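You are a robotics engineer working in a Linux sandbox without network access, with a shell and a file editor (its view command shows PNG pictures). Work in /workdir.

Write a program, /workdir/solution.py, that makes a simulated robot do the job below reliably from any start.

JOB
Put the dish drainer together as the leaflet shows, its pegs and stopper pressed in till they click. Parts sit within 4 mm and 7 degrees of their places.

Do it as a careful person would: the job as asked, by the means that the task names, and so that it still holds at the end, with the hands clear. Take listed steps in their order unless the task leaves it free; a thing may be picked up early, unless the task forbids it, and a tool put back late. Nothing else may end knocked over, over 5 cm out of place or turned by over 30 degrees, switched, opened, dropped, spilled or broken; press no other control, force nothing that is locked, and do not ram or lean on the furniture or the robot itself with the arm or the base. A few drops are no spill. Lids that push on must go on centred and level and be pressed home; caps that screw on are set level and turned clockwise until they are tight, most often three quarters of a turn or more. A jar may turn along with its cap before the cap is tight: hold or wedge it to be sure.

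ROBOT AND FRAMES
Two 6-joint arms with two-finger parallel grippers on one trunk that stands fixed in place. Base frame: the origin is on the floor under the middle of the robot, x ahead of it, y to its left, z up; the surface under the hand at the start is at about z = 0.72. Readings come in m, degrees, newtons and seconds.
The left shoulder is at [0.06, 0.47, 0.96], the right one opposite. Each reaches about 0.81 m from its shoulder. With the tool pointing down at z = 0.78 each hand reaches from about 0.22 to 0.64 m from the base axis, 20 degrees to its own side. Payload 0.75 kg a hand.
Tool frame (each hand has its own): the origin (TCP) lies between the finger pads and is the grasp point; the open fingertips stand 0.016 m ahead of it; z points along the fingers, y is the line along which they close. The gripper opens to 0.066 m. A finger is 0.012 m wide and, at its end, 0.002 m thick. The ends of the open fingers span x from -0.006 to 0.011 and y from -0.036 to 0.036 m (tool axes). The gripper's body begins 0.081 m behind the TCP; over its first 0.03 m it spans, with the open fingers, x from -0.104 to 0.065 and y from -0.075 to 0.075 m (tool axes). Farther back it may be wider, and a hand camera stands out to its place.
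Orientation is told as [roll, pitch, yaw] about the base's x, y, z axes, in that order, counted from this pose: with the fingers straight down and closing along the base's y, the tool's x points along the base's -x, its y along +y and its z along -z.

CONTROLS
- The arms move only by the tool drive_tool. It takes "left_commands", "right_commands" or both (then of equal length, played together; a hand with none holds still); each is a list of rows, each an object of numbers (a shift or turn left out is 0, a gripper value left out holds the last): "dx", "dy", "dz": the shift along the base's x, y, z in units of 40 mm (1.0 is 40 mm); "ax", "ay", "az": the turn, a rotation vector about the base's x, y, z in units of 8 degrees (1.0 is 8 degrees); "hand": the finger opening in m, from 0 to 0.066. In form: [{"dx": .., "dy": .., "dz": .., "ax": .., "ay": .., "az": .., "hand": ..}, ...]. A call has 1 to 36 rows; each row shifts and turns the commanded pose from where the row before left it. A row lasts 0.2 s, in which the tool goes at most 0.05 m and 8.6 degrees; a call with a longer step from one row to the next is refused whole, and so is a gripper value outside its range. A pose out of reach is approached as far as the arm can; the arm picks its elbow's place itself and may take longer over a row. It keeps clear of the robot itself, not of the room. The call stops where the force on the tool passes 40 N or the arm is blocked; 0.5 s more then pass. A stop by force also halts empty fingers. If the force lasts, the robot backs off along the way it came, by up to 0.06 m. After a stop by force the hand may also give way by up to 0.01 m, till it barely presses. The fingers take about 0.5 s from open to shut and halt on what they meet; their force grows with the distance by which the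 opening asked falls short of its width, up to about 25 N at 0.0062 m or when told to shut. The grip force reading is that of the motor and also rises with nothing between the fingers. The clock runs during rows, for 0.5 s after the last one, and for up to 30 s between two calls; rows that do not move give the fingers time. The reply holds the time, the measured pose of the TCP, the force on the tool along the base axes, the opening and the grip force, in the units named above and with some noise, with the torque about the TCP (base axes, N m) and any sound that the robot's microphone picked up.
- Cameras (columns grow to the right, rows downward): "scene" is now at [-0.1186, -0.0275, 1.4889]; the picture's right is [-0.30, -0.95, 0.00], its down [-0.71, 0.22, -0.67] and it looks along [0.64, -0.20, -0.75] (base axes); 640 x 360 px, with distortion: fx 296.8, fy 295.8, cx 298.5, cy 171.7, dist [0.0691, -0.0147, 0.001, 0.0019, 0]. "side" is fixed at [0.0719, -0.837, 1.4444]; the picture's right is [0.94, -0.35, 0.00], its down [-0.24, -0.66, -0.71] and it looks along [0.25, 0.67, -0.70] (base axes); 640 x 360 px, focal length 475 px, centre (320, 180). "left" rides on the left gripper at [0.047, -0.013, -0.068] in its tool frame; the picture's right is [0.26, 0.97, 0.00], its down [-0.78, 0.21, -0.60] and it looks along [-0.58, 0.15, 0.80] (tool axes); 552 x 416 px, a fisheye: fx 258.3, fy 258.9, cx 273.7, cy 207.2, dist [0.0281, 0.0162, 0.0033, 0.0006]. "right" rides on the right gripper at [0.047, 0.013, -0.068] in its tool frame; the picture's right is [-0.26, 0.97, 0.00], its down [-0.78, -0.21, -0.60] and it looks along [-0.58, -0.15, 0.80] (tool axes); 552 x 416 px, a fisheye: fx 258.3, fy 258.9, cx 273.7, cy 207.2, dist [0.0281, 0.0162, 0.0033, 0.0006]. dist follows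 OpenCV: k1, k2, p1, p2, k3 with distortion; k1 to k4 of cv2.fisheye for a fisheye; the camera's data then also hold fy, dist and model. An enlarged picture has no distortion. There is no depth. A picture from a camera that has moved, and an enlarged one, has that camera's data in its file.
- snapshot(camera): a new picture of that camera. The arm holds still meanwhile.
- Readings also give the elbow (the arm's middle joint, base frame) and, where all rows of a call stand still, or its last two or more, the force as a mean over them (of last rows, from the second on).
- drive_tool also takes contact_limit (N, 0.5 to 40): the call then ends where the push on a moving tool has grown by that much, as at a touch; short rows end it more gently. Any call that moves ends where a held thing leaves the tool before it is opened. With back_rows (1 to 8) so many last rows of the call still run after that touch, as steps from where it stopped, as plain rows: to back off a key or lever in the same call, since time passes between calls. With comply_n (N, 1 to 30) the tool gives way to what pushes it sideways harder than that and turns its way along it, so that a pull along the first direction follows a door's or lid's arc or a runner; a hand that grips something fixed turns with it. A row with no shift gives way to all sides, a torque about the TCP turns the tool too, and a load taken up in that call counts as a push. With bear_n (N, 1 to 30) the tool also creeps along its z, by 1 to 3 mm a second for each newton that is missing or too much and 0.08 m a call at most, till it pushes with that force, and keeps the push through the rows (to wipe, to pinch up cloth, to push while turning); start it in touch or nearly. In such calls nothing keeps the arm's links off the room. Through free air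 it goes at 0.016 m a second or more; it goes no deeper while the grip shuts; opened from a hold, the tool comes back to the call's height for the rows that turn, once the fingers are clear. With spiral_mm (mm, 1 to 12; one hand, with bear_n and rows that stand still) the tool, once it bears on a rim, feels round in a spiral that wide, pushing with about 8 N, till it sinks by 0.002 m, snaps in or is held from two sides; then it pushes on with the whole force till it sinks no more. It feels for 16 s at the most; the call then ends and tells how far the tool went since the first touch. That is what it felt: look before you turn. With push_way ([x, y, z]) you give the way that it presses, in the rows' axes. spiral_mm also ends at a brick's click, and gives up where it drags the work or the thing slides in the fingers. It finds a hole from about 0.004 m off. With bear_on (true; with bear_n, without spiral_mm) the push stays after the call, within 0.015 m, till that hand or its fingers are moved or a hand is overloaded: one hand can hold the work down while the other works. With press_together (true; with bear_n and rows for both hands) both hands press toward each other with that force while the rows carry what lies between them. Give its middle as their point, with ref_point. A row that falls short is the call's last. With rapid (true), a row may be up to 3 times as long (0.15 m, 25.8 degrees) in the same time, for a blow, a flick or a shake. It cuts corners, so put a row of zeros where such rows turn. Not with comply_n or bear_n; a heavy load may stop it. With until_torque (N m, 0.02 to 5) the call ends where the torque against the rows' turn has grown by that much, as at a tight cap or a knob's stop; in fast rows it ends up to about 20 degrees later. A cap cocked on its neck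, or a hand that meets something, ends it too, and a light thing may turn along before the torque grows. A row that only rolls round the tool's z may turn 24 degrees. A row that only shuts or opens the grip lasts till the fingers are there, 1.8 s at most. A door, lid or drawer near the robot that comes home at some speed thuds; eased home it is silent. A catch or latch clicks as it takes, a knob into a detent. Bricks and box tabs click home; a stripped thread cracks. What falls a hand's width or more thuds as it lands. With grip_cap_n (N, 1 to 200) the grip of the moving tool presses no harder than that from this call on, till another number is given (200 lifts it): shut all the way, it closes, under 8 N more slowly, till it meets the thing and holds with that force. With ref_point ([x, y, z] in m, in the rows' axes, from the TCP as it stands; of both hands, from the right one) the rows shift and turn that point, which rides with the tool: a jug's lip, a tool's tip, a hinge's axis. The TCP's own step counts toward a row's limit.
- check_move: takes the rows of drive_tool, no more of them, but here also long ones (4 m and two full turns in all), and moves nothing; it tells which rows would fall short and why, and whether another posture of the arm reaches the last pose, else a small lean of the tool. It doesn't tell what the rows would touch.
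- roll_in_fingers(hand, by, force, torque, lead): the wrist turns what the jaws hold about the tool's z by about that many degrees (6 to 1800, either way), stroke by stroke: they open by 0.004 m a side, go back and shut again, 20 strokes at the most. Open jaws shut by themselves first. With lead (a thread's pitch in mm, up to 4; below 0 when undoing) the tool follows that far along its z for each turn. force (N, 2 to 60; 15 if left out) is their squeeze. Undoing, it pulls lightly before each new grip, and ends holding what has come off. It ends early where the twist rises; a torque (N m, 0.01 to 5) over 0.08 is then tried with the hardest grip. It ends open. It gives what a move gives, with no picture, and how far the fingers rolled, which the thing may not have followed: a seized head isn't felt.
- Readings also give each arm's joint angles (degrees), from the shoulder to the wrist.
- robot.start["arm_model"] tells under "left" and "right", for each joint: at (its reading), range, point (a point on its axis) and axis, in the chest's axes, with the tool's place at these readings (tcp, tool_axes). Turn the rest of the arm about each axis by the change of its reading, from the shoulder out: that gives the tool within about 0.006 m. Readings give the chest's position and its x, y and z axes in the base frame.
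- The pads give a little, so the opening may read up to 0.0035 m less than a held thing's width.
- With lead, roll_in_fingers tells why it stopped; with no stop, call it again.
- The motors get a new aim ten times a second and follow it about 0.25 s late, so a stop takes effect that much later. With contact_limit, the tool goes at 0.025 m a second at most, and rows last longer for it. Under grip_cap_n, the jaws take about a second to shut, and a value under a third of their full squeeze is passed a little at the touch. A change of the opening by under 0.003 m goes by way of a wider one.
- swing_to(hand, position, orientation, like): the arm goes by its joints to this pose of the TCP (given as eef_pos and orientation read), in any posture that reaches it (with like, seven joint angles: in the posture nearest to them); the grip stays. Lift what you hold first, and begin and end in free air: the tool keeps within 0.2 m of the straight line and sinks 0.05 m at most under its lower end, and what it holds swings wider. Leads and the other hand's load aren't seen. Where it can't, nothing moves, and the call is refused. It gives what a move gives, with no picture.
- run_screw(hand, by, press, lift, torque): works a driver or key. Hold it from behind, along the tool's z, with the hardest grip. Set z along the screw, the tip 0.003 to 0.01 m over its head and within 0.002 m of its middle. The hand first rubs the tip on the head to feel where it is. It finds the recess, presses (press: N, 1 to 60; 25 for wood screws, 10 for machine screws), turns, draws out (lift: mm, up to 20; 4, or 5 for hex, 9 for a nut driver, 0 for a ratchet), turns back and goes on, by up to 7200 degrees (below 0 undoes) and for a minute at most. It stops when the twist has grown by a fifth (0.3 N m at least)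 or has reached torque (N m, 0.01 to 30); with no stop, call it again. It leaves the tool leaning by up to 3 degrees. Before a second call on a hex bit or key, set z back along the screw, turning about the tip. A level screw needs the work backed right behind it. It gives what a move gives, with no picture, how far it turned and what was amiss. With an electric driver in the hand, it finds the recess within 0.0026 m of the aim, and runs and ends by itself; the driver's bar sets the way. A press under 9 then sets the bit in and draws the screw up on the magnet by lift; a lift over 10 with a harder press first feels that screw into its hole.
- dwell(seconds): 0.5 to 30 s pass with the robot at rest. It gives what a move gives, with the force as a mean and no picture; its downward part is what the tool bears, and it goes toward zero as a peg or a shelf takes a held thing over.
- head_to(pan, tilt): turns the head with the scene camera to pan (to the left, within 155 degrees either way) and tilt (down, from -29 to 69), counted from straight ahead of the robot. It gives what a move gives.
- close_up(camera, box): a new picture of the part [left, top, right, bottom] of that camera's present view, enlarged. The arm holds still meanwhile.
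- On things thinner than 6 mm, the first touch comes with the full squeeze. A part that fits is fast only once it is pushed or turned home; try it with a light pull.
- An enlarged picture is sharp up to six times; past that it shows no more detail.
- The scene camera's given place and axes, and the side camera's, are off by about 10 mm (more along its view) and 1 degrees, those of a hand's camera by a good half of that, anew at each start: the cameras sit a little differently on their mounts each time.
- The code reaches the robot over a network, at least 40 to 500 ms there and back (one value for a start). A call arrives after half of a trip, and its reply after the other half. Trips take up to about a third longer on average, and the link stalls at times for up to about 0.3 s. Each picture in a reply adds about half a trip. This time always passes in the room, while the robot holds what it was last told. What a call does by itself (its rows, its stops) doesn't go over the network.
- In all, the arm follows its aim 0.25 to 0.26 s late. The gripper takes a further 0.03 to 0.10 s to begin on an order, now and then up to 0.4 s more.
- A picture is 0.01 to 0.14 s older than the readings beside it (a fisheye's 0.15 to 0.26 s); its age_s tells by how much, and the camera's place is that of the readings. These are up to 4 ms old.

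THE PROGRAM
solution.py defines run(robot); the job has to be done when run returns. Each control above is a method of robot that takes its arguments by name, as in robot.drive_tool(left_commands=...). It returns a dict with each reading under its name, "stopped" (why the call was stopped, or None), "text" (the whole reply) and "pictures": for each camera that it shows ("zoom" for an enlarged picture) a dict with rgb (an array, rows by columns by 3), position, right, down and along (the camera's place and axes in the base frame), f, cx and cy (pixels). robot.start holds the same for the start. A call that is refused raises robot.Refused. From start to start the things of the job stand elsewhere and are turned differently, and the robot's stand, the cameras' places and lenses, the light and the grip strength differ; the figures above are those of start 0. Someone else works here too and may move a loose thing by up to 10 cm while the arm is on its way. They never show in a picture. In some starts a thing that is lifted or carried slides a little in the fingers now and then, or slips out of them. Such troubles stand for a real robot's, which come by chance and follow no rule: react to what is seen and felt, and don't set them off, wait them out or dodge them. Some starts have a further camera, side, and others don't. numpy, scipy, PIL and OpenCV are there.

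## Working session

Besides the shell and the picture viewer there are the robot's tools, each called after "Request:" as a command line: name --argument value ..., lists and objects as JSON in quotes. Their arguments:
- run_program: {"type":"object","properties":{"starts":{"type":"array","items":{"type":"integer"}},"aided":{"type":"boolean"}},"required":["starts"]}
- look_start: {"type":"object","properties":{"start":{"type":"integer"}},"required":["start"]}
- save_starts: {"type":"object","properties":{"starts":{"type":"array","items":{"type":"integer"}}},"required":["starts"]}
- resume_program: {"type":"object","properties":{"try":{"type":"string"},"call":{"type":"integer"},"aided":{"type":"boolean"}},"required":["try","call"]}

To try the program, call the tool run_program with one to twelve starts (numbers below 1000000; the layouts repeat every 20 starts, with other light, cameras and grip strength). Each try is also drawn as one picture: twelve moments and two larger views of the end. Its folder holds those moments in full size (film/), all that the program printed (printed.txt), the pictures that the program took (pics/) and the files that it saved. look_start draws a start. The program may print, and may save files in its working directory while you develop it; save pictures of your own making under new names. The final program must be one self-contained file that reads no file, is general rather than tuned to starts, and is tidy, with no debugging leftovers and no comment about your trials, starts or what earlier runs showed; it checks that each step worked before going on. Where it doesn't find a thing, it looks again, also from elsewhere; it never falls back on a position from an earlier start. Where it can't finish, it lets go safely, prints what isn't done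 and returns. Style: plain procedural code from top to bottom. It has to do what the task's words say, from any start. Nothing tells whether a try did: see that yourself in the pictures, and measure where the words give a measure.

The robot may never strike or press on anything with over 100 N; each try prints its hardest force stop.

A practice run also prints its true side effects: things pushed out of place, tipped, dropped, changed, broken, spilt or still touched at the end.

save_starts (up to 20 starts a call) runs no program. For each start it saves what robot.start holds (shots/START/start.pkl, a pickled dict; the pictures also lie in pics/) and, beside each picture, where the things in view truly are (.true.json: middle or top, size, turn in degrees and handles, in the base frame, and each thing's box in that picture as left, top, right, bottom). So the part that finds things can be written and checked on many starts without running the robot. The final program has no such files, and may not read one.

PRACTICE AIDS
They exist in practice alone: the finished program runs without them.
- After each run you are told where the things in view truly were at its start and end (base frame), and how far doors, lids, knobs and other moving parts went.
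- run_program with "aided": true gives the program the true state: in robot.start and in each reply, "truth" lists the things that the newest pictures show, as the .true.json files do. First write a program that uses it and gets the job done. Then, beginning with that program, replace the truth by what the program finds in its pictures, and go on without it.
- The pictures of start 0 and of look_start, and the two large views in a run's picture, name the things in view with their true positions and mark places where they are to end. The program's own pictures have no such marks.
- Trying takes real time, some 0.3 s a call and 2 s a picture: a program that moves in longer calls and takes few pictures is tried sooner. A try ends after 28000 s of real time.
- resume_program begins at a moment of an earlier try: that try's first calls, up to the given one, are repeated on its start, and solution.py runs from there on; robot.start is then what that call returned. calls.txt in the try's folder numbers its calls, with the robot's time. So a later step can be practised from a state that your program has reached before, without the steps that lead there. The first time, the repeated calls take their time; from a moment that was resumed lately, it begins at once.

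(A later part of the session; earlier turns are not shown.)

```bash
cd /workdir && cat src/d_vision.py src/e_arm.py
```

```text
# ---------------------------------------------------------------- fitting shapes to pictures

def camera_pose(pic):
    u, _, v = np.linalg.svd(np.array([pic['right'], pic['down'], pic['along']], float).T)
    return pose(pic['position'], u @ v)


def project(pic, P):
    """Pixels of points given in the camera's frame."""
    x, y, z = P[..., 0], P[..., 1], P[..., 2]
    if pic.get('model') == 'fisheye':
        k = pic['dist']
        r = np.hypot(x, y) + 1e-12
        t = np.arctan2(r, z)
        s = t * (1 + t ** 2 * (k[0] + t ** 2 * (k[1] + t ** 2 * (k[2] + t ** 2 * k[3])))) / r
        a, b = x * s, y * s
    else:
        z = np.maximum(z, 1e-3)
        a, b = x / z, y / z
        if pic.get('dist') is not None:
            k1, k2, p1, p2, k3 = pic['dist']
            r = np.minimum(a * a + b * b, 3.0)
            s = 1 + r * (k1 + r * (k2 + r * k3))
            a, b = (a * s + 2 * p1 * a * b + p2 * (r + 2 * a * a),
                    b * s + p1 * (r + 2 * b * b) + 2 * p2 * a * b)
    return np.stack([pic['f'] * a + pic['cx'] - .5, pic.get('fy', pic['f']) * b + pic['cy'] - .5], -1)


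def in_picture(pic, uv, margin=4):
    height, width = pic['rgb'].shape[:2]
    inside = ((uv > margin) & (uv < np.array([width, height]) - 1 - margin)).all(-1)
    if pic.get('model') == 'fisheye':
        inside &= np.linalg.norm(uv - [pic['cx'], pic['cy']], axis=-1) < 1.08 * pic['f']
    return inside


def hues(rgb):
    """Brightness, and how teal and how yellow, along the last axis."""
    r, g, b = rgb[..., 0], rgb[..., 1], rgb[..., 2]
    total = r + g + b + 25
    return total, (g + b - 2 * r) / total, (r + g - 2 * b) / total


def smoothed(pic):
    if 'smooth' not in pic:
        pic['smooth'] = cv2.GaussianBlur(np.asarray(pic['rgb'], np.float32), (0, 0), .7)
    return pic['smooth']


def thinned(rows, most):
    return rows[np.linspace(0, len(rows) - 1, min(len(rows), most)).astype(int)]


def is_mark(rows):
    return (rows[:, 6:9] == rows[:, 9:12]).all(1)


def visible_samples(pic, camera, things, k, most):
    """The edge samples of things[k] that this picture should show."""
    body, T = things[k]
    rows = body['edges']
    eye = apply(inv(T), camera[:3, 3])
    view = unit(eye - rows[:, :3])
    a, b = (rows[:, 6:9] * view).sum(1), (rows[:, 9:12] * view).sum(1)
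    keep = np.where(is_mark(rows), a > .15, a * b < 0) & (abs((rows[:, 3:6] * view).sum(1)) < .997)
    rows = rows[keep & ((rows[:, 15] != STEP) | ((rows[:, 12:15] * view).sum(1) < .25))]
    rows[rows[:, 15] == STEP, 15] = LIGHT
    rows = thinned(rows[in_picture(pic, project(pic, apply(inv(camera) @ T, rows[:, :3])))], 2 * most)
    rows = rows[~blocked(body, eye, rows[:, :3], np.where(is_mark(rows) | (rows[:, 15] == CREASE), .999, 1e3), -.25 * MM)]
    rows[rows[:, 15] == CREASE, 15] = PLAIN
    sight = apply(T, body['middle']) - camera[:3, 3]
    for j, (other, U) in enumerate(things):
        offset = apply(U, other['middle']) - camera[:3, 3]
        nearest = sight * np.clip(offset @ sight / (sight @ sight), 0, 1)
        if j != k and len(rows) and np.linalg.norm(offset - nearest) < other['radius'] + body['radius']:
            to_other = inv(U) @ T
            rows = rows[~blocked(other, apply(to_other, eye), apply(to_other, rows[:, :3]), .995, other['slack'])]
    return thinned(rows, most)


def view_motions(scene, n, wanted):
    """For each camera and wanted thing: the derivatives of the thing's pose in the camera's frame."""
    def views(x):
        cameras, things = scene(x)
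        return {(i, k): inv(camera) @ things[k][1] for i, camera in enumerate(cameras) for k in wanted}

    now, moved = views(np.zeros(n)), [views(1e-3 * e) for e in np.eye(n)]
    return {key: np.array([(m[key] - now[key])[:3] for m in moved]) / 1e-3 for key in now}


def edge_terms(pics, cameras, things, motions, most):
    """For each picture and wanted thing: pixels, normals and the pixels' derivatives."""
    terms = []
    for (i, k), motion in motions.items():
        pic, view = pics[i], inv(cameras[i]) @ things[k][1]
        rows = visible_samples(pic, cameras[i], things, k, most)
        if len(rows) < 3:
            continue
        points = apply(view, rows[:, :3])
        uv = project(pic, points)
        moved = project(pic, points + 1e-3 * (rows[:, :3] @ motion[:, :, :3].transpose(0, 2, 1) + motion[:, None, :, 3]))
        tangent, side = (project(pic, apply(view, rows[:, :3] + 1e-4 * rows[:, c:c + 3])) - uv for c in (3, 12))
        normal = unit(tangent)[:, ::-1] * [1, -1]
        normal *= np.where((normal * side).sum(1) < 0, -1, 1)[:, None]
        terms.append(dict(pic=pic, view=i, thing=k, rows=rows, uv=uv, normal=normal, kind=rows[:, 15].astype(int),
                          noise=np.hypot(.35, things[k][0]['blur'] * pic['f'] / np.linalg.norm(points, axis=1)),
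                          J=(moved - uv) / 1e-3, slope=((moved - uv) * normal).sum(2).T / 1e-3))
    return terms


def edge_offsets(term, radius):
    """For each sample, the way to the best edge along its normal, and that edge's strength."""
    uv, normal, kind = term['uv'], term['normal'], term['kind'][:, None]
    half = int(np.ceil(radius.max())) + 3
    d = np.arange(-half, half + 1)
    line = uv[:, None] + d[:, None] * normal[:, None]
    profile = 0
    for along in (-1.5, 0, 1.5):
        at = (line + along * (normal[:, ::-1] * [1, -1])[:, None]).astype(np.float32)
        profile = profile + cv2.remap(smoothed(term['pic']), at, None, cv2.INTER_LINEAR,
                                      borderMode=cv2.BORDER_REPLICATE) / 3
    total, teal, yellow = hues(profile)
    change = (profile[:, 3:-1] - profile[:, 1:-3]) / 2
    size = np.linalg.norm(change, axis=2) * 3 ** .5
    size = np.where(kind == LIGHT, np.maximum(change.sum(2), 0), size)
    teal, yellow = teal[:, 4:] - teal[:, :-4], yellow[:, 4:] - yellow[:, :-4]
    gate = np.select([kind == TEAL, kind == WOOD], [teal / .25, np.maximum(yellow / .06, .5)], 1)
    contrast = size / total[:, 2:-2]
    strength = (contrast / (contrast + .02) * np.clip(gate, 0, 1))[:, 1:-1]
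    before, here, after = size[:, :-2], size[:, 1:-1], size[:, 2:]
    offset = d[3:-3] + np.clip((before - after) / (2 * (before - 2 * here + after) - 1e-9), -.5, .5)
    merit = strength * np.exp(-(offset / radius[:, None]) ** 2) * ((here > before) & (here >= after))
    merit *= abs(offset) <= radius[:, None]
    best = np.arange(len(uv)), merit.argmax(1)
    return offset[best], np.where(merit[best] > 0, strength[best], 0)


def dark_dots(pic, shrink):
    """From 0 to a half: how much darker than all that lies round it a dot of a rail hole's size is."""
    brightness = hues(smoothed(pic))[0]
    radius = int(pic['f'] * 7 * MM / (1.0 if pic['camera'] == 'scene' else .35)) + 1
    ring = cv2.circle(np.zeros((2 * radius + 1,) * 2, np.uint8), (radius, radius), radius, 1)
    dots = np.clip(cv2.erode(brightness, ring) / brightness - 1.25, 0, .5)
    return cv2.dilate(dots, np.ones((shrink, shrink)))


def edge_maps(pic, kind, shrink):
    """Edge strength of one kind for twelve directions of the normal, in a smaller picture."""
    key = 'maps', kind, shrink
    if key not in pic:
        fine = max(1, shrink // 2)
        total, teal, yellow = hues(cv2.resize(smoothed(pic), None, fx=1 / fine, fy=1 / fine, interpolation=cv2.INTER_AREA))
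        height, width = (np.array(total.shape) + 1) // 2
        cell = np.add.outer(np.arange(total.shape[0]) // 2 * width, np.arange(total.shape[1]) // 2)
        maps = np.zeros((12, height, width), np.float32)
        layers = {LIGHT: [np.log(total)], TEAL: [teal * .4], WOOD: [yellow], GREY: [-yellow], PLAIN: [np.log(total), yellow]}
        if kind == SPOT:
            maps[:] = cv2.resize(dark_dots(pic, shrink), (int(width), int(height)), interpolation=cv2.INTER_AREA)
        for layer in layers.get(kind, []):
            size, heading = cv2.cartToPolar(cv2.Sobel(layer, -1, 1, 0) / 8, cv2.Sobel(layer, -1, 0, 1) / 8)
            edge = size > .003
            index = (heading[edge] * 6 / np.pi + .5).astype(int) % 12 * (height * width) + cell[edge]
            strength = (size[edge] - .003) / (size[edge] + .02) / 4
            np.maximum(maps, np.bincount(index, strength, maps.size).reshape(maps.shape), out=maps)
        if kind == PLAIN:
            maps = maps + np.roll(maps, 6, 0)
        maps = np.array([cv2.GaussianBlur(maps[k] + .4 * (maps[k - 1] + maps[k - 11]), (0, 0), .7) for k in range(12)])
        pic[key] = (np.sqrt(np.minimum(maps, 1)) * 255).astype(np.uint8)
    return pic[key]


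def map_scores(term, steps, shrink):
    """The summed edge strength at a term's samples after each of these steps of the unknowns."""
    direction = np.round(np.arctan2(term['normal'][:, 1], term['normal'][:, 0]) * 6 / np.pi).astype(int) % 12
    steps, score = np.c_[steps, np.ones(len(steps))].astype(np.float32), 0
    for kind in np.unique(term['kind']):
        maps, chosen = edge_maps(term['pic'], kind, shrink), term['kind'] == kind
        start = (term['uv'][chosen] + .5) / shrink - .5 + np.outer(direction[chosen], [0, maps.shape[1]])
        at = steps @ np.r_[term['J'][:, chosen] / shrink, [start]].reshape(steps.shape[1], -1).astype(np.float32)
        strength = cv2.remap(maps.reshape(-1, maps.shape[2]), at.reshape(len(steps), -1, 2), None, cv2.INTER_LINEAR)
        score = score + strength.sum(1) / 255
    return score


def rough_search(terms, x):
    """A random search round x, from coarse to fine, for the best overall match of edges."""
    slope = np.concatenate([t['slope'] for t in terms])
    strengths, axes = np.linalg.eigh(slope.T @ slope / len(slope))
    pixels = np.sqrt(np.maximum(strengths, 1e-9))
    shrink = int(2 ** np.clip(np.round(np.log2(pixels.max() / 3)), 1, 4))
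    crowd = RNG.normal(size=(1500, len(x))) * 1.1 * (pixels > .4 * shrink) @ axes.T
    crowd[0] = 0
    while True:
        for narrow in (1.0, .6, .4):
            score = sum(map_scores(t, crowd, shrink) for t in terms) / len(slope)
            best = crowd[np.argsort(.002 * ((x + crowd) ** 2).sum(1) - score)[:30]]
            step = np.minimum(narrow * shrink * .7 / pixels, .5 * narrow)
            crowd = np.r_[best, np.repeat(best, 10, 0) + RNG.normal(size=(300, len(x))) * step @ axes.T]
        if shrink <= 2:
            return x + best[0]
        shrink //= 2


def fit(pics, scene, root, wanted, rough=True, start=None):
    """Fits the unknowns of scene(x) -> (camera poses, things) to the pictures.

    root is the square root of their covariance beforehand. Gives x, its new root, and for each
    wanted thing how many of its samples lie on an edge and how many were looked at."""
    z = np.zeros(root.shape[1]) if start is None else np.linalg.lstsq(root, start, rcond=None)[0]
    motions = view_motions(lambda step: scene(root @ (z + step)), len(z), wanted)
    terms = edge_terms(pics, *scene(root @ z), motions, 130) if rough else []
    if terms:
        z = rough_search(terms, z)
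    information = np.eye(len(z))
    for radius in (6, 4, 2.5, 2):
        terms = edge_terms(pics, *scene(root @ z), motions, 350)
        if not terms:
            break
        for t in terms:
            t['offset'], t['strength'] = edge_offsets(t, radius * t['noise'] / .45)
        A, offset, strength, noise = (np.concatenate([t[k] for t in terms]) for k in ('slope', 'offset', 'strength', 'noise'))
        step = np.zeros(len(z))
        for width in (2.0, 1.4, 1.0, .7):
            miss = (offset - A @ step) / noise
            weight = .15 * strength ** 2 / noise ** 2 / (1 + (miss / (width * radius)) ** 2) ** 2
            information = A.T @ (A * weight[:, None]) + np.eye(len(z))
            step = np.linalg.solve(information, A.T @ (weight * offset) - z)
        z = z + step
        for t in terms:
            t['miss'] = t['offset'] - t['slope'] @ step
            t['good'] = (abs(t['miss']) < 2.2 * t['noise']) & (t['strength'] > .25)
    good, seen = (np.array([sum(count(t['good']) for t in terms if t['thing'] == k) for k in wanted])
                  for count in (np.count_nonzero, len))
    return dict(x=root @ z, root=root @ np.linalg.cholesky(np.linalg.inv(information)), odd=np.linalg.norm(z),
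                good=good, seen=seen, share=good / np.maximum(seen, 1), terms=terms)


def mosaic(tiles):
    """One wide picture from enlarged pictures of the same camera."""
    f = tiles[0]['f']
    low = np.min([[-t['cx'] * f / t['f'], -t['cy'] * f / t['f']] for t in tiles], 0)
    high = np.max([(np.array(t['rgb'].shape[1::-1]) - [t['cx'], t['cy']]) * f / t['f'] for t in tiles], 0)
    size = tuple(int(v) for v in high - low)
    total, weights = np.zeros((*size[::-1], 3), np.float32), np.zeros((*size[::-1], 1), np.float32)
    for t in tiles:
        s = f / t['f']
        M = np.c_[s * np.eye(2), -low - .5 - s * (np.array([t['cx'], t['cy']]) - .5)]
        rows, columns = (np.minimum(np.arange(n), np.arange(n)[::-1]) for n in t['rgb'].shape[:2])
        weight = cv2.warpAffine(np.minimum.outer(rows, columns).astype(np.float32), M, size)[..., None]
        total += weight * cv2.warpAffine(np.ascontiguousarray(t['rgb']), M, size, flags=cv2.INTER_CUBIC,
                                         borderMode=cv2.BORDER_REPLICATE)
        weights += weight
    return dict(tiles[0], rgb=(total / (weights + 1e-6)).astype(np.uint8), cx=-low[0], cy=-low[1])


# ---------------------------------------------------------------- the arms

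HANDS = 'left', 'right'
OTHER = dict(left='right', right='left')
SIDE = dict(left=1, right=-1)
UPPER_ARM, KINK, FOREARM_LENGTH, HAND_LENGTH = np.hypot(.0595, .3), np.arctan2(.0595, .3), .3, .1998
LOWEST = np.array([-120, -70, 25, -140, 12, -168]) * DEG
HIGHEST = np.array([120, 67, 162, 140, 118, 168]) * DEG
STIFFNESS = np.array([43, 265, 227, 10, 37, 10.])
DOWN = np.diag([-1., 1, -1])
WIDE = 66 * MM
ROW_UNITS, ROW_GRAIN = np.repeat([40 * MM, 8 * DEG], 3), np.repeat([.1 * MM, .01 * DEG], 3)

STATE = {}
ARMS = {hand: {} for hand in HANDS}


def about(axis, a):
    """Rotation matrices about the x (0), y (1) or z (2) axis."""
    R = np.zeros((*np.shape(a), 3, 3))
    i, j = (axis + 1) % 3, (axis + 2) % 3
    R[..., axis, axis] = 1
    R[..., i, i] = R[..., j, j] = np.cos(a)
    R[..., j, i] = np.sin(a)
    R[..., i, j] = -np.sin(a)
    return R


def shoulder(hand):
    return np.array([.06, .47 * SIDE[hand], .96])


def chain(hand, q):
    """In the robot's frame: the tool's pose, the forearm's pose, and a point and the axis of each joint."""
    waist = about(2, q[0])
    upper = waist @ about(1, q[1])
    fore = upper @ about(1, q[2]) @ about(2, q[3])
    tool = fore @ about(1, q[4]) @ about(2, q[5])
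    root = shoulder(hand)
    elbow = root + upper @ [.0595, 0, .3]
    wrist = elbow + fore[:, 2] * FOREARM_LENGTH
    return (pose(wrist + tool[:, 2] * HAND_LENGTH, tool), pose(elbow, fore),
            np.array([root, root, elbow, wrist, wrist, wrist]),
            np.array([EZ, waist[:, 1], waist[:, 1], fore[:, 2], fore[:, 1], tool[:, 2]]))


def jacobian(hand, q):
    T, _, points, axes = chain(hand, q)
    return np.vstack([np.cross(axes, T[:3, 3] - points).T, axes.T])


def solve_joints(hand, T):
    """Joint angles for poses in the robot's frame; out of reach, the elbow comes out straight."""
    w = T[..., :3, 3] - T[..., :3, 2] * HAND_LENGTH - shoulder(hand)
    c = ((w ** 2).sum(-1) - UPPER_ARM ** 2 - FOREARM_LENGTH ** 2) / (2 * UPPER_ARM * FOREARM_LENGTH)
    bend = np.arccos(np.clip(c, -1, 1))
    waist = np.arctan2(w[..., 1], w[..., 0])
    upper = (np.arctan2(np.hypot(w[..., 0], w[..., 1]), w[..., 2])
             - np.arctan2(FOREARM_LENGTH * np.sin(bend), UPPER_ARM + FOREARM_LENGTH * np.cos(bend)))
    M = about(1, -upper - bend) @ about(2, -waist) @ T[..., :3, :3]
    return np.stack([waist, upper - KINK, bend + KINK, np.arctan2(M[..., 1, 2], M[..., 0, 2]),
                     np.arccos(np.clip(M[..., 2, 2], -1, 1)), np.arctan2(M[..., 2, 1], -M[..., 2, 0])], -1)


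def loads(hand, q):
    """The torque of the arm's own weight at each joint."""
    T, _, points, axes = chain(hand, q)
    masses = (points[2], 1.0, 2), (points[3], 1.0, 3), (T[:3, 3], .3, 6)
    torque = np.zeros(6)
    for point, mass, n in masses:
        lever = point - points[:n]
        torque[:n] += 9.81 * mass * (axes[:n, 1] * lever[:, 0] - axes[:n, 0] * lever[:, 1])
    return torque


def lead(hand, q, way):
    """How far each joint's aim must lie from q, for it to rest there (way 0) or to move up to it (1, -1)."""
    load = loads(hand, q)
    friction = np.array([.13, .53, .31, .14, .21, .18]) + np.array([0, .075, 0, .28, 0, 0]) * abs(load)
    return (friction * way - np.array([0, .173, .098, .75, .47, 0]) * load) * DEG


def read_pose(reply, hand):
    roll, pitch, yaw = np.radians(reply[hand + '_orientation'])
    return pose(reply[hand + '_eef_pos'], about(2, yaw) @ about(1, pitch) @ about(0, roll) @ DOWN)


def take_readings(reply):
    """Notes each arm's joint angles, made finer by the reading of its pose, its opening, and any click."""
    for hand in HANDS:
        q = np.radians(np.delete(reply[hand + '_joint angles'], 2))
        q[[0, 3, 5]] *= -SIDE[hand]
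        weight = np.r_[[1 / (.1 * MM)] * 3, [1 / (.1 * DEG)] * 3]
        A = np.vstack([jacobian(hand, q) * weight[:, None], np.eye(6) / (.05 * DEG)])
        miss = difference(read_pose(reply, hand), chain(hand, q)[0])
        q += np.linalg.lstsq(A, np.r_[miss * weight, np.zeros(6)], rcond=None)[0]
        ARMS[hand].update(q=q, opening=reply[hand + '_gripper_width'])
    STATE['snapped'] = STATE.get('snapped') or 'snap' in str(reply.get('heard'))
    return reply


def swing(hand, q):
    """Goes through free air by the robot's own means, after which the commanded pose is known."""
    aim = chain(hand, q + lead(hand, q, 0))[0]
    R = aim[:3, :3] @ DOWN
    angles = np.degrees([np.arctan2(R[2, 1], R[2, 2]), -np.arcsin(R[2, 0]), np.arctan2(R[1, 0], R[0, 0])])
    like = np.degrees(np.insert(q * np.where([1, 0, 0, 1, 0, 1], -SIDE[hand], 1), 2, 0))
    take_readings(STATE['robot'].swing_to(hand=hand, position=aim[:3, 3].tolist(), orientation=angles.tolist(),
                                          like=like.tolist()))
    ARMS[hand].update(aim=aim, aim_known=True)


def send(hand, aims, opening=None):
    """Commands these joint angles, a row each. The fingers narrow at the start, or widen at the end.

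    The rows are rounded as the robot would round them, so that the commanded pose stays known."""
    arm, rows, poses = ARMS[hand], [], [ARMS[hand]['aim']]
    for q in aims:
        aim = chain(hand, q)[0]
        step = difference(aim, poses[-1])
        for to_go in range(int(max(np.linalg.norm(step[:3]) / .048, np.linalg.norm(step[3:]) / (8.3 * DEG))) + 1, 0, -1):
            step = np.round(difference(aim, poses[-1]) / to_go / ROW_GRAIN) * ROW_GRAIN
            rows.append(dict(zip(('dx', 'dy', 'dz', 'ax', 'ay', 'az'), (step / ROW_UNITS).tolist())))
            poses.append(nudged(poses[-1], step))
    if opening is not None:
        rows[0 if opening < arm['opening'] else max(0, len(rows) - 5)]['hand'] = float(opening)
    for i in range(0, len(rows), 36):
        reply = take_readings(STATE['robot'].drive_tool(**{hand + '_commands': rows[i:i + 36]}))
        arm['aim'] = poses[min(i + 36, len(rows))]
        if reply['stopped']:
            arm.update(aim=chain(hand, arm['q'] + lead(hand, arm['q'], 0))[0], aim_known=False)
            raise Trouble(f"the {hand} arm was stopped: {reply['stopped']}")


def follow(hand, path, opening=None):
    """Drives the joints along a path, making up for sag and friction, and leaves them at ease."""
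    steps = np.diff(np.vstack([ARMS[hand]['q'], path]), axis=0)
    ways = np.sign(steps) * (abs(steps).sum(0) > .05 * DEG)
    aims = [q + lead(hand, q, way) for q, way in zip(path, ways)]
    send(hand, aims + aims[-1:] * 3 + [path[-1] + lead(hand, path[-1], 0)], opening)


def relax(hand):
    """Takes the strain out of an arm, where it stands."""
    send(hand, [ARMS[hand]['q'] + lead(hand, ARMS[hand]['q'], 0)] * 2)


def joint_line(hand, a, b, pace=1.0):
    """Rows of joint angles from a to b that start and end gently."""
    tools = [chain(hand, a + (b - a) * t)[0] for t in np.linspace(0, 1, 7)]
    steps = np.array([difference(u, v) for u, v in zip(tools, tools[1:])])
    rows = max(np.linalg.norm(steps[:, :3], axis=1).max() * 6 / .03,
               np.linalg.norm(steps[:, 3:], axis=1).max() * 6 / (6.5 * DEG), abs(b - a).max() / (7 * DEG))
    speed = np.ones(int(rows / pace) + 3)
    speed[[0, -1]], speed[[1, -2]] = .25, .65
    return a + (b - a) * (np.cumsum(speed) / speed.sum())[:, None]
```

```bash
cd /workdir && cat src/f_belief.py
```

```text
# ---------------------------------------------------------------- what the program believes
# The poses of the robot, its cameras and the parts, and the errors of the arms' readings, are
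# the unknowns of one Kalman filter that every picture corrects.

VALUES, SLOTS, PARTS, FIXTURES = {}, {}, {}, []
DRIFT = np.array([.25, .25, .3, .5, .5, .5]) * DEG


def pose_spread(shift, turn, lever=(0, 0, 0)):
    """The root of a pose's covariance, where it turns about a point at lever from its origin."""
    root = spread(np.broadcast_to(shift, 3) * MM, np.broadcast_to(turn, 3) * DEG)
    root[:3] += np.cross(lever, root[3:].T).T
    return root


def doubt(name, root):
    STATE['cov'][SLOTS[name], SLOTS[name]] += root @ root.T


def believe(name, value, root):
    """Sets an unknown afresh."""
    if name not in SLOTS:
        cov = STATE.get('cov', np.zeros((0, 0)))
        SLOTS[name] = slice(len(cov), len(cov) + len(root))
        STATE['cov'] = np.pad(cov, (0, len(root)))
    VALUES[name] = value
    STATE['cov'][SLOTS[name]] = STATE['cov'][:, SLOTS[name]] = 0
    doubt(name, root)


def corrected(x):
    values = dict(VALUES)
    for name, slot in SLOTS.items():
        if x[slot].any():
            values[name] = nudged(values[name], x[slot]) if values[name].ndim == 2 else values[name] + x[slot]
    return values


def start_beliefs(start):
    take_readings(start)
    believe('robot', np.eye(4), pose_spread(0, 0))
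    believe('tray', np.eye(4), pose_spread(0, 0))
    believe('scene camera', np.eye(4), pose_spread(12, 1.2))
    for hand in HANDS:
        mount = inv(chain(hand, ARMS[hand]['q'])[0]) @ camera_pose(start['pictures'][hand])
        ARMS[hand].update(mount=mount, looked=ARMS[hand]['q'], holds=None, grip=None,
                          unsure=False, failed=[], calibrated=False, aim_known=False)
        believe(hand + ' camera', mount, pose_spread(4.5, .6))
        believe(hand + ' tool', np.eye(4), pose_spread(3, 1.2))
        believe(hand + ' joints', np.zeros(12), spread(np.array([1.2, 1, 1.2, 3, 2.5, 2.5, 0, .08, .15, 1.5, 1.5, 0]) * DEG))
        believe(hand + ' drift', np.zeros(6), spread(DRIFT))


def joint_errors(hand, q, values):
    joints = values[hand + ' joints']
    return joints[:6] + joints[6:] * loads(hand, q) + values[hand + ' drift']


def arm_poses(hand, q=None, values=VALUES):
    """Where the tool and the forearm truly are when the joints read q."""
    q = ARMS[hand]['q'] if q is None else q
    tool, forearm = chain(hand, q + joint_errors(hand, q, values))[:2]
    return values['robot'] @ tool @ values[hand + ' tool'], values['robot'] @ forearm


def tool_pose(hand, q=None):
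    return arm_poses(hand, q)[0]


def joints_for(hand, T):
    """The readings at which the tool truly is at T; of many poses at once, less exactly."""
    true = solve_joints(hand, inv(VALUES['robot']) @ T @ inv(VALUES[hand + ' tool']))
    if true.ndim > 1:
        return true - joint_errors(hand, ARMS[hand]['q'], VALUES)
    return true - joint_errors(hand, true - joint_errors(hand, true, VALUES), VALUES)


def holder_of(name):
    return next((hand for hand in HANDS if ARMS[hand]['holds'] == name), None)


def place(name, values=VALUES):
    """A part's pose in the world. Its unknown is its pose in the hand that holds it, or on the tray once seated."""
    hand = holder_of(name)
    if hand:
        return arm_poses(hand, values=values)[0] @ values[name]
    return values['tray'] @ values[name] if PARTS[name]['seat'] else values[name]


def ground_gap(points, far=.03):
    """How far the nearest of these points is from the table, the board, the leaflet and the tray's floor."""
    return min(clearance(SURROUNDINGS, points, far).min(), clearance(TRAY_FLOOR, apply(inv(VALUES['tray']), points), far).min())


def hand_bodies(hand, tool, opening):
    bodies = {f'{hand} finger {side}': (FINGERS[side], tool @ pose(EY * side * opening / 2)) for side in (1, -1)}
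    return {**bodies, hand + ' palm': (PALMS[hand], tool)}


def world(values=VALUES):
    """The pose of each camera, and the shape and pose of each body."""
    cameras = dict(scene=values['robot'] @ STATE['head'] @ values['scene camera'])
    bodies = dict(board=(BOARD, np.eye(4)), platform=(PLATFORM, values['robot']))
    bodies.update({f'holder {i}': fixture for i, fixture in enumerate(FIXTURES)})
    bodies.update({name: (SHAPES[part['kind']], place(name, values)) for name, part in PARTS.items() if part['known']})
    for hand in HANDS:
        tool, forearm = arm_poses(hand, values=values)
        cameras[hand] = tool @ values[hand + ' camera']
        bodies.update(hand_bodies(hand, tool, ARMS[hand]['opening']))
        bodies[hand + ' forearm'] = FOREARM, forearm
    return cameras, bodies


def let_time_pass():
    """The readings' errors change as the joints move, and no picture is quite exact."""
    for hand in HANDS:
        arm, slot = ARMS[hand], SLOTS[hand + ' drift']
        moved = abs(arm['q'] - arm['looked'])
        kept = np.exp(-(moved + .25 * moved.max()) / (20 * DEG))
        VALUES[hand + ' drift'] = VALUES[hand + ' drift'] * kept
        STATE['cov'][slot] *= kept[:, None]
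        STATE['cov'][:, slot] *= kept
        doubt(hand + ' drift', spread(np.hypot(DRIFT * np.sqrt(1 - kept ** 2), .01 * DEG)))
        doubt(hand + ' camera', pose_spread(.03, .02))
        arm['looked'] = arm['q']
    doubt('scene camera', pose_spread(.03, .003))


def take_picture(camera, points=None):
    """A picture of a camera, enlarged round the given points of the world."""
    full = STATE['robot'].start['pictures'][camera]
    size = np.array(full['rgb'].shape[1::-1])
    low, high = np.zeros(2), size
    if points is not None:
        uv = np.clip(project(full, apply(inv(world()[0][camera]), points)), 0, size)
        half = np.clip(np.ptp(uv, axis=0) / 2 + 5, size / 12, size / 2)
        middle = np.clip((uv.min(0) + uv.max(0)) / 2, half, size - half)
        low, high = middle - half, middle + half
    if camera != 'scene' and ((high - low) / size).max() > .7:
        pic = STATE['robot'].snapshot(camera=camera)['pictures'][camera]
    else:
        frame = [int(v) for v in (*low, *high)]
        pic = STATE['robot'].close_up(camera=camera, box=frame)['pictures']['zoom']
    if camera != 'scene':
        ARMS[camera]['q'] = solve_joints(camera, camera_pose(pic) @ inv(ARMS[camera]['mount']))
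    return dict(pic, camera=camera)


def setting(pics, names):
    """The scene as a function of the unknowns, and the root of that share of their covariance which shows in it."""
    def scene(x):
        cameras, bodies = world(corrected(x))
        return ([cameras[pic['camera']] for pic in pics],
                [bodies[name] for name in names] + [body for name, body in bodies.items() if name not in names])

    def poses(x):
        cameras, bodies = scene(x)
        return [inv(camera) @ T for camera in cameras for _, T in bodies[:len(names)]]

    cov = STATE['cov']
    now = poses(np.zeros(len(cov)))
    H = np.zeros((6 * len(now), len(cov)))
    hands = {pic['camera'] for pic in pics} | {holder_of(name) for name in names}
    for name, slot in SLOTS.items():
        if name in ('robot', 'tray', *names) or name.split()[0] in hands:
            for i in range(slot.start, slot.stop):
                moved = poses(1e-5 * (np.arange(len(cov)) == i))
                H[:, i] = np.concatenate([difference(a, b) for a, b in zip(moved, now)]) / 1e-5
    H *= np.tile([1, 1, 1, .1, .1, .1], len(now))[:, None]
    variances, axes = np.linalg.eigh(H @ cov @ H.T)
    keep = variances > (.02 * MM) ** 2
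    return scene, cov @ H.T @ axes[:, keep] / np.sqrt(variances[keep])


def allowance(names):
    """The tray is white on white, and fewer of its edges show as the parts cast shadows on it."""
    return np.array([.2 if name == 'tray' and any(part['seat'] for part in PARTS.values()) else 0 for name in names])


def match(pics, names):
    """Fits the named bodies to the pictures: close by, by a search, and one after the other, till it goes well."""
    scene, root = setting(pics, names)
    wanted = list(range(len(names)))

    def one_by_one():
        x, narrowed = np.zeros(len(root)), root
        for k in wanted:
            for i, pic in enumerate(pics):
                def single(dx):
                    cameras, bodies = scene(x + dx)
                    return cameras[i:i + 1], bodies
                step = fit([pic], single, narrowed, [k])
                if step['share'][0] > .5 and step['good'][0] > 25:
                    x, narrowed = x + step['x'], step['root']
        return x

    def goes_well(result):
        return all(t['good'].mean() > .62 - allowance(names)[t['thing']] * 1.6 or len(t['good']) < 40
                   for t in result['terms']) and result['odd'] < 4 and (result['share'] + allowance(names)).min() > .55

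    best = fit(pics, scene, root, wanted, False)
    if not goes_well(best) or best['share'].max() < .8:
        best = max(best, fit(pics, scene, root, wanted), key=lambda r: r['good'].sum())
    if not goes_well(best) and len(pics) * len(names) > 1:
        best = max(best, fit(pics, scene, root, wanted, False, one_by_one()), key=lambda r: r['good'].sum())
    return dict(best, before=root)


def accept(result):
    VALUES.update(corrected(result['x']))
    cov = STATE['cov'] - result['before'] @ result['before'].T + result['root'] @ result['root'].T
    STATE['cov'] = (cov + cov.T) / 2


def absorb(pics, names):
    """Corrects the beliefs by the pictures, unless a body in plain view isn't where it should be.

    Gives for each name whether the body was 'seen', 'hidden' or 'amiss'."""
    let_time_pass()
    verdict = dict.fromkeys(names, 'hidden')
    while names:
        result = match(pics, names)
        merit = (result['share'] + allowance(names)) * np.minimum(1, result['good'] / 20)
        worst = merit.argmin()
        if merit[worst] >= .5:
            accept(result)
            return {**verdict, **dict.fromkeys(names, 'seen')}
        if result['seen'][worst] > (120 if names[worst] == 'tray' else 45):
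            return {**verdict, names[worst]: 'amiss'}
        names = [name for name in names if name != names[worst]]
    return verdict
```

```bash
cd /workdir && cat src/g_find.py
```

```text
# ---------------------------------------------------------------- finding the parts

KIT = dict(peg=3, divider=1, cup=1, hoop=6, rail=2, stopper=1)
ROUND = 'stopper', 'peg'
TEAL_PARTS = 'stopper', 'peg', 'cup'
REFUTED = {kind: [] for kind in KIT}
COARSENESS = dict(cup=8, rail=8, divider=4, peg=4, hoop=4, stopper=2)

# The tilts (about its x and y, in degrees) at which each kind of part can rest; the first is upright.
RESTS = dict(cup=[(0, 0), (90, 0), (0, 90), (180, 0)], rail=[(0, 0), (0, 90)], divider=[(0, 0), (0, 90)],
             peg=[(0, 0), (90, 0)], hoop=[(0, 0), (90, 0)], stopper=[(0, 0), (47, 0), (113, 0)])


def kind_of(name):
    return PARTS[name]['kind']


def corners(name, margin=0.0):
    """The corners of a box round a part."""
    body = SHAPES[kind_of(name)]
    return apply(place(name), box(body['middle'], np.ptp(body['points'], axis=0) + 2 * margin))


def part_spread(kind, T, shift, turn, point=None):
    """Doubt about a part's pose T, which turns about a point of the part.

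    A round part's spin doesn't matter, and the tray stays flat on the board."""
    shifts = np.broadcast_to(shift, 3) * [1, 1, kind != 'tray']
    turns = np.broadcast_to(turn, 3) * ([0, 0, .3] if kind == 'tray' else [1, 1, kind not in ROUND])
    return np.kron(np.eye(2), T[:3, :3]) @ pose_spread(shifts, turns, SHAPES[kind]['middle'] if point is None else point)


def doubt_part(name, shift, turn):
    """A part may have moved; if it is held, it turns about the finger pads."""
    pads = apply(inv(VALUES[name]), EZ * 8 * MM) if holder_of(name) else None
    doubt(name, part_spread(kind_of(name), VALUES[name], shift, turn, pads))


def resting_poses(kind, tilt, step):
    """A part at rest over the origin, turned by steps that move its ends about so far."""
    body, R = SHAPES[kind], rot(np.multiply([*tilt, 0], DEG))
    points, middle = body['points'] @ R.T, R @ body['middle']
    span = 2 * np.pi if any(tilt) else 0 if kind in ROUND else np.pi
    n = int(span * np.linalg.norm((points - middle)[:, :2], axis=1).max() / step) + 1
    return [turned(EZ * span * k / n) @ pose(-np.r_[middle[:2], points[:, 2].min()], R) for k in range(n)]


def with_holder(kind, T, body=None):
    """A part's body, and the holder without which it could not stand up."""
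    return [(body or SHAPES[kind], T)] + ([(HOLDERS[kind], T)] if kind in HOLDERS and T[2, 2] > .95 else [])


def shows_teal(pic, camera, spot):
    uv = project(pic, apply(inv(camera), box(spot + [0, 0, .06], (.14, .14, .12))))
    (left, top), (right, bottom) = (np.clip(v, 0, 1e4).astype(int) for v in (uv.min(0), uv.max(0)))
    return (hues(smoothed(pic)[top:bottom:2, left:right:2])[1] > .12).sum() > 10


def likely_poses(pic, kind, body, poses, spots, shrink):
    """The best shifts of these poses in a square round each spot, by their match of edges, best first."""
    camera, found = world()[0][pic['camera']], []
    n = 160 // shrink + 1
    steps = np.stack(np.meshgrid(*[np.linspace(-.07, .07, n)] * 2), -1).reshape(-1, 2)
    motions = view_motions(lambda x: ([camera], [(None, pose([*x, 0]))]), 2, [0])
    for spot in spots:
        if kind in TEAL_PARTS and not shows_teal(pic, camera, spot):
            continue
        for T in poses:
            terms = edge_terms([pic], [camera], with_holder(kind, shifted(T, spot), body), motions, 50)
            if terms and len(terms[0]['uv']) >= 25:
                score = (map_scores(terms[0], steps, shrink) / len(terms[0]['uv'])).reshape(n, n)
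                score -= .7 * cv2.blur(score, (n // 3, n // 3))
                peaks = np.flatnonzero(score == cv2.dilate(score, np.ones((5, 5))))
                found += [(score.flat[k], T, spot + [*steps[k], 0]) for k in peaks[np.argsort(-score.flat[peaks])[:4]]]
    return (shifted(T, d) for _, T, d in sorted(found, key=lambda row: -row[0]))


def lowered(kind, T, eye):
    """The pose moved along the line of sight till the part rests on the table, the board or the tray."""
    ray = apply(T, SHAPES[kind]['middle']) - eye
    for height in np.arange(TABLE, FLOOR + MM, MM):
        U = shifted(T, ray * height / ray[2])
        if ground_gap(apply(U, SHAPES[kind]['cloud'])) > -.7 * MM:
            break
    return U


def over_tray(points):
    return (abs(apply(inv(VALUES['tray']), points)[:, :2]) < [.11, .16]).all(1).any()


def inner_points(kind):
    return thinned(SHAPES[kind]['cloud'], 150) * .8 + SHAPES[kind]['middle'] * .2


def overlaps(kind, T, bodies):
    cloud = apply(T, inner_points(kind))
    return any((clearance(body, apply(inv(U), cloud)) < 0).mean() > .15 for body, U in bodies if body is not BOARD)


def count_near(kind, T, poses):
    """How many of these poses look nearly the same as T."""
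    body = SHAPES[kind]
    points = box(body['middle'], (0, 0, .06) if kind in ROUND else .06)
    both = apply(T, points), apply(T @ turned(EZ * np.pi), points)
    return sum(min(np.linalg.norm(p - apply(U, points), axis=1).max() for p in both) < 12 * MM for U in poses)


def hues_at(pic, uv):
    return hues(cv2.remap(smoothed(pic), uv[None].astype(np.float32), None, cv2.INTER_LINEAR)[0])


def colour_share(pic, camera, kind, T, others):
    """The share of a part's visible surface that has the colour of its kind."""
    points = apply(T, surface([box((0, 0, 113 * MM), 9 * MM)], 3 * MM) if kind == 'peg' else inner_points(kind))
    points = points[in_picture(pic, project(pic, apply(inv(camera), points)))]
    for other, U in others:
        points = points[~blocked(other, apply(inv(U), camera[:3, 3]), apply(inv(U), points), .98, 0)]
    if len(points) < 15:
        return 0
    total, teal, yellow = hues_at(pic, project(pic, apply(inv(camera), points)))
    yellow, even = yellow - STATE['white'], abs(total / np.median(total) - 1) < .15
    return np.mean(dict(hoop=1, divider=even & (teal < .08) & (yellow < .22), rail=yellow > .07).get(kind, teal > .08))


def contrast_share(camera, kind, T, term):
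    """How well what shows in and round an outline tells this kind of part from others."""
    marked = is_mark(term['rows'])
    inside, outside = (hues_at(term['pic'], term['uv'] + d * term['normal']) for d in (2, -3))
    if kind == 'hoop':
        level = abs(term['rows'][:, 3:6] @ T[2, :3]) < .6
        apart = inside[0] < .9 * outside[0] if over_tray(T[None, :3, 3]) else inside[2] < outside[2] - .025
        facing = abs(unit(T[:3, 3] - camera[:3, 3]) @ T[:3, 1])
        return apart[level].sum() / max(level.sum(), 1) * min(1, facing / .3)
    if kind == 'divider' and T[2, 2] > .95:
        feet = [apply(inv(camera) @ T, np.linspace([x, -20, 8], [x, 20, 8], 9) * MM) for x in (-10, 10)]
        darkest = np.min([hues_at(term['pic'], project(term['pic'], foot))[0] for foot in feet], 0)
        return term['good'].mean() * (1 + (darkest < .7 * np.median(inside[0])).mean()) / 2
    if kind == 'rail':
        return term['good'][marked].mean() if marked.sum() > 12 else .5
    fitting = (outside[1][term['kind'] == TEAL] < .08 if kind in ('cup', 'stopper') else term['good'][term['kind'] != TEAL])
    return fitting.sum() / max(len(fitting), 1)


def tried_pose(pic, kind, T):
    """How well a part fits the picture near this pose, and its fitted pose; no merit at all where it can't be."""
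    cameras, bodies = world()
    camera, own, others = cameras[pic['camera']], with_holder(kind, T), [*bodies.values(), (LEAFLET, np.eye(4))]
    below = apply(T, SHAPES[kind]['middle']) * [1, 1, 0] + [0, 0, 2 * TABLE]
    if (len(own) > 1 and (over_tray(apply(T, own[1][0]['points'])) or T[2, 3] < TABLE / 2)
            or clearance(SURROUNDINGS, below[None])[0] > 0 or colour_share(pic, camera, kind, T, own[1:] + others) < .45
            or overlaps(kind, T, others) or len(visible_samples(pic, camera, own + others, 0, 100)) < 35):
        return 0, T
    root = part_spread(kind, T, 4, (1, 1, 4) if len(own) > 1 else 7)
    root[2] *= .1 if len(own) > 1 else .5
    result = fit([pic], lambda x: ([camera], with_holder(kind, nudged(T, x), DETAILED.get(kind)) + others), root, [0])
    if not result['terms']:
        return 0, T
    T = nudged(T, result['x'])
    if overlaps(kind, T, others) or count_near(kind, T, [U for body, U in others if body is SHAPES[kind]]):
        return 0, T
    colours = colour_share(pic, camera, kind, T, with_holder(kind, T)[1:] + others)
    edges = result['share'][0] * min(1, result['good'][0] / 40)
    return np.sqrt(edges * colours * contrast_share(camera, kind, T, result['terms'][0])) + .01, T


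def missing(*kinds):
    return [name for name, part in PARTS.items() if part['kind'] in kinds and not part['known']]


def loose_parts(*kinds):
    return [name for name, part in PARTS.items()
            if part['kind'] in kinds and part['known'] and not part['seat'] and not holder_of(name)]


def forget(name):
    PARTS[name].update(known=False, seat=None)
    STATE['surveyed'] = False


def refute(name):
    """Forgets a part that has turned out not to be as it was believed."""
    REFUTED[kind_of(name)].append(place(name))
    forget(name)


def note_part(name, T, pic):
    """From one side only, a loose part's distance is less sure than its direction."""
    kind = kind_of(name)
    upright = len(with_holder(kind, T)) > 1
    ray = np.r_[unit(T[:3, 3] - world()[0][pic['camera']][:3, 3]), 0, 0, 0] * (3 if upright else 7) * MM
    shift = 2 if pic['camera'] == 'scene' else 5
    believe(name, T, np.c_[part_spread(kind, T, shift, 1.2 if upright else 3.5), ray])
    PARTS[name].update(known=True, seat=None)
    if upright and not count_near(kind, T, [U for body, U in FIXTURES if body is HOLDERS[kind]]):
        FIXTURES.append((HOLDERS[kind], pose(T[:3, 3] * [1, 1, 0], turn_between(T[:3, 2], EZ) @ T[:3, :3])))


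def note_if_likely(pic, kind, T, least):
    """Notes a part near this pose if it ranks high enough; a pose that a closer look has refuted ranks lower."""
    merit, T = tried_pose(pic, kind, T)
    rank = merit - .12 * count_near(kind, T, REFUTED[kind])
    if merit > .63 and rank > least:
        note_part(missing(kind)[0], T, pic)
    return rank, T


def search_for(pic, kind, tilts, spots):
    """Looks round these spots for missing parts of one kind. Notes clear matches, and gives the others."""
    shrink, eye, doubtful, tried = COARSENESS[kind], world()[0][pic['camera']][:3, 3], [], []
    for body, tilt in product(SOUGHT[kind], tilts):
        enough = len(doubtful) + 12 + 2 * len(missing(kind))
        poses = resting_poses(kind, tilt, 1.5 * shrink * MM) if missing(kind) else []
        for T in islice(likely_poses(pic, kind, body, poses, spots, shrink), 400):
            if not missing(kind) or len(doubtful) >= enough:
                break
            T = lowered(kind, T, eye)
            if not any(np.linalg.norm(difference(T, U) * [1, 1, 1, .05, .05, .05]) < 8 * MM for U in tried):
                rank, U = note_if_likely(pic, kind, T, .95 if kind == 'stopper' else .86)
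                if rank > 0:
                    tried += [T, U]
                    doubtful.append((rank, kind, U))
    return doubtful


def find_parts(pic, spots, fallen):
    """Tall parts first, as they may hide low ones. Doubtful matches are tried again once the clear ones are known."""
    for kinds in ('peg', 'divider', 'cup', 'hoop'), ('rail',), ('stopper',):
        doubtful = [row for kind in kinds
                    for row in search_for(pic, kind, RESTS[kind][:None if fallen or kind == 'stopper' else 1], spots)]
        for least in (.8, .72, .5):
            for rank, kind, T in sorted(doubtful, key=lambda row: -row[0]):
                if missing(kind) and rank > .4:
                    note_if_likely(pic, kind, T, least)


def table_spots():
    """The middles of squares that cover what the arms can reach of the table."""
    spots = apply(VALUES['robot'], [[x, y, 0] for x in np.arange(.2, .8, .14) for y in np.arange(-.56, .6, .14)])
    return spots * [1, 1, 0]


def survey_picture():
    """A sharp picture of the whole table, put together from enlarged ones of the head camera."""
    view = STATE['robot'].start['pictures']['scene']
    places = [(int(view['cx']) - 262 + 125 * i, int(view['cy']) - 118 + 78 * j) for j in range(3) for i in range(4)]
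    tiles = [STATE['robot'].close_up(camera='scene', box=[left, top, left + 149, top + 84]) for left, top in places]
    return dict(mosaic([tile['pictures']['zoom'] for tile in tiles]), camera='scene')


def find_tray(pic):
    """Looks for the tray. The first time, this lays the world's frame where it stands."""
    if not STATE['framed']:
        STATE['head'] = camera_pose(pic)
        VALUES['robot'] = pose([0, 0, -.72 + TABLE])
    spots = table_spots()
    spots = spots[(abs(apply(inv(VALUES['robot']), spots)[:, :2] - [.5, 0]) < .2).all(1)]
    poses = likely_poses(pic, 'tray', None, [turned(EZ * a * DEG) for a in range(-28, 29, 4)], spots, 8)
    camera = world()[0]['scene']
    root = part_spread('tray', np.eye(4), 8, 7) if STATE['framed'] else pose_spread(8, 2)
    results = [(fit([pic], lambda x: ([camera], [(SHAPES['tray'], nudged(T, x))]), root, [0]), T)
               for T in islice(poses, 6)]
    result, T = max(results, key=lambda row: row[0]['share'][0])
    T = nudged(T, result['x'])
    T = pose(T[:3, 3], turn_between(T[:3, 2], EZ) @ T[:3, :3])
    if STATE['framed']:
        believe('tray', T, part_spread('tray', T, 3, 4))
    else:
        believe('robot', inv(T) @ VALUES['robot'], pose_spread((10, 10, 2), (.15, .15, 1.5)))
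        floor = project(pic, apply(inv(world()[0]['scene']), box((-.028, 0, FLOOR), (.04, .2, 0))))
        STATE['white'] = np.median(hues_at(pic, floor)[2])
    PARTS['tray']['known'] = True
    if absorb([pic], ['tray'])['tray'] != 'seen':
        PARTS['tray']['known'] = False
        raise Trouble('the tray is not to be seen')
    STATE['framed'] = True
```

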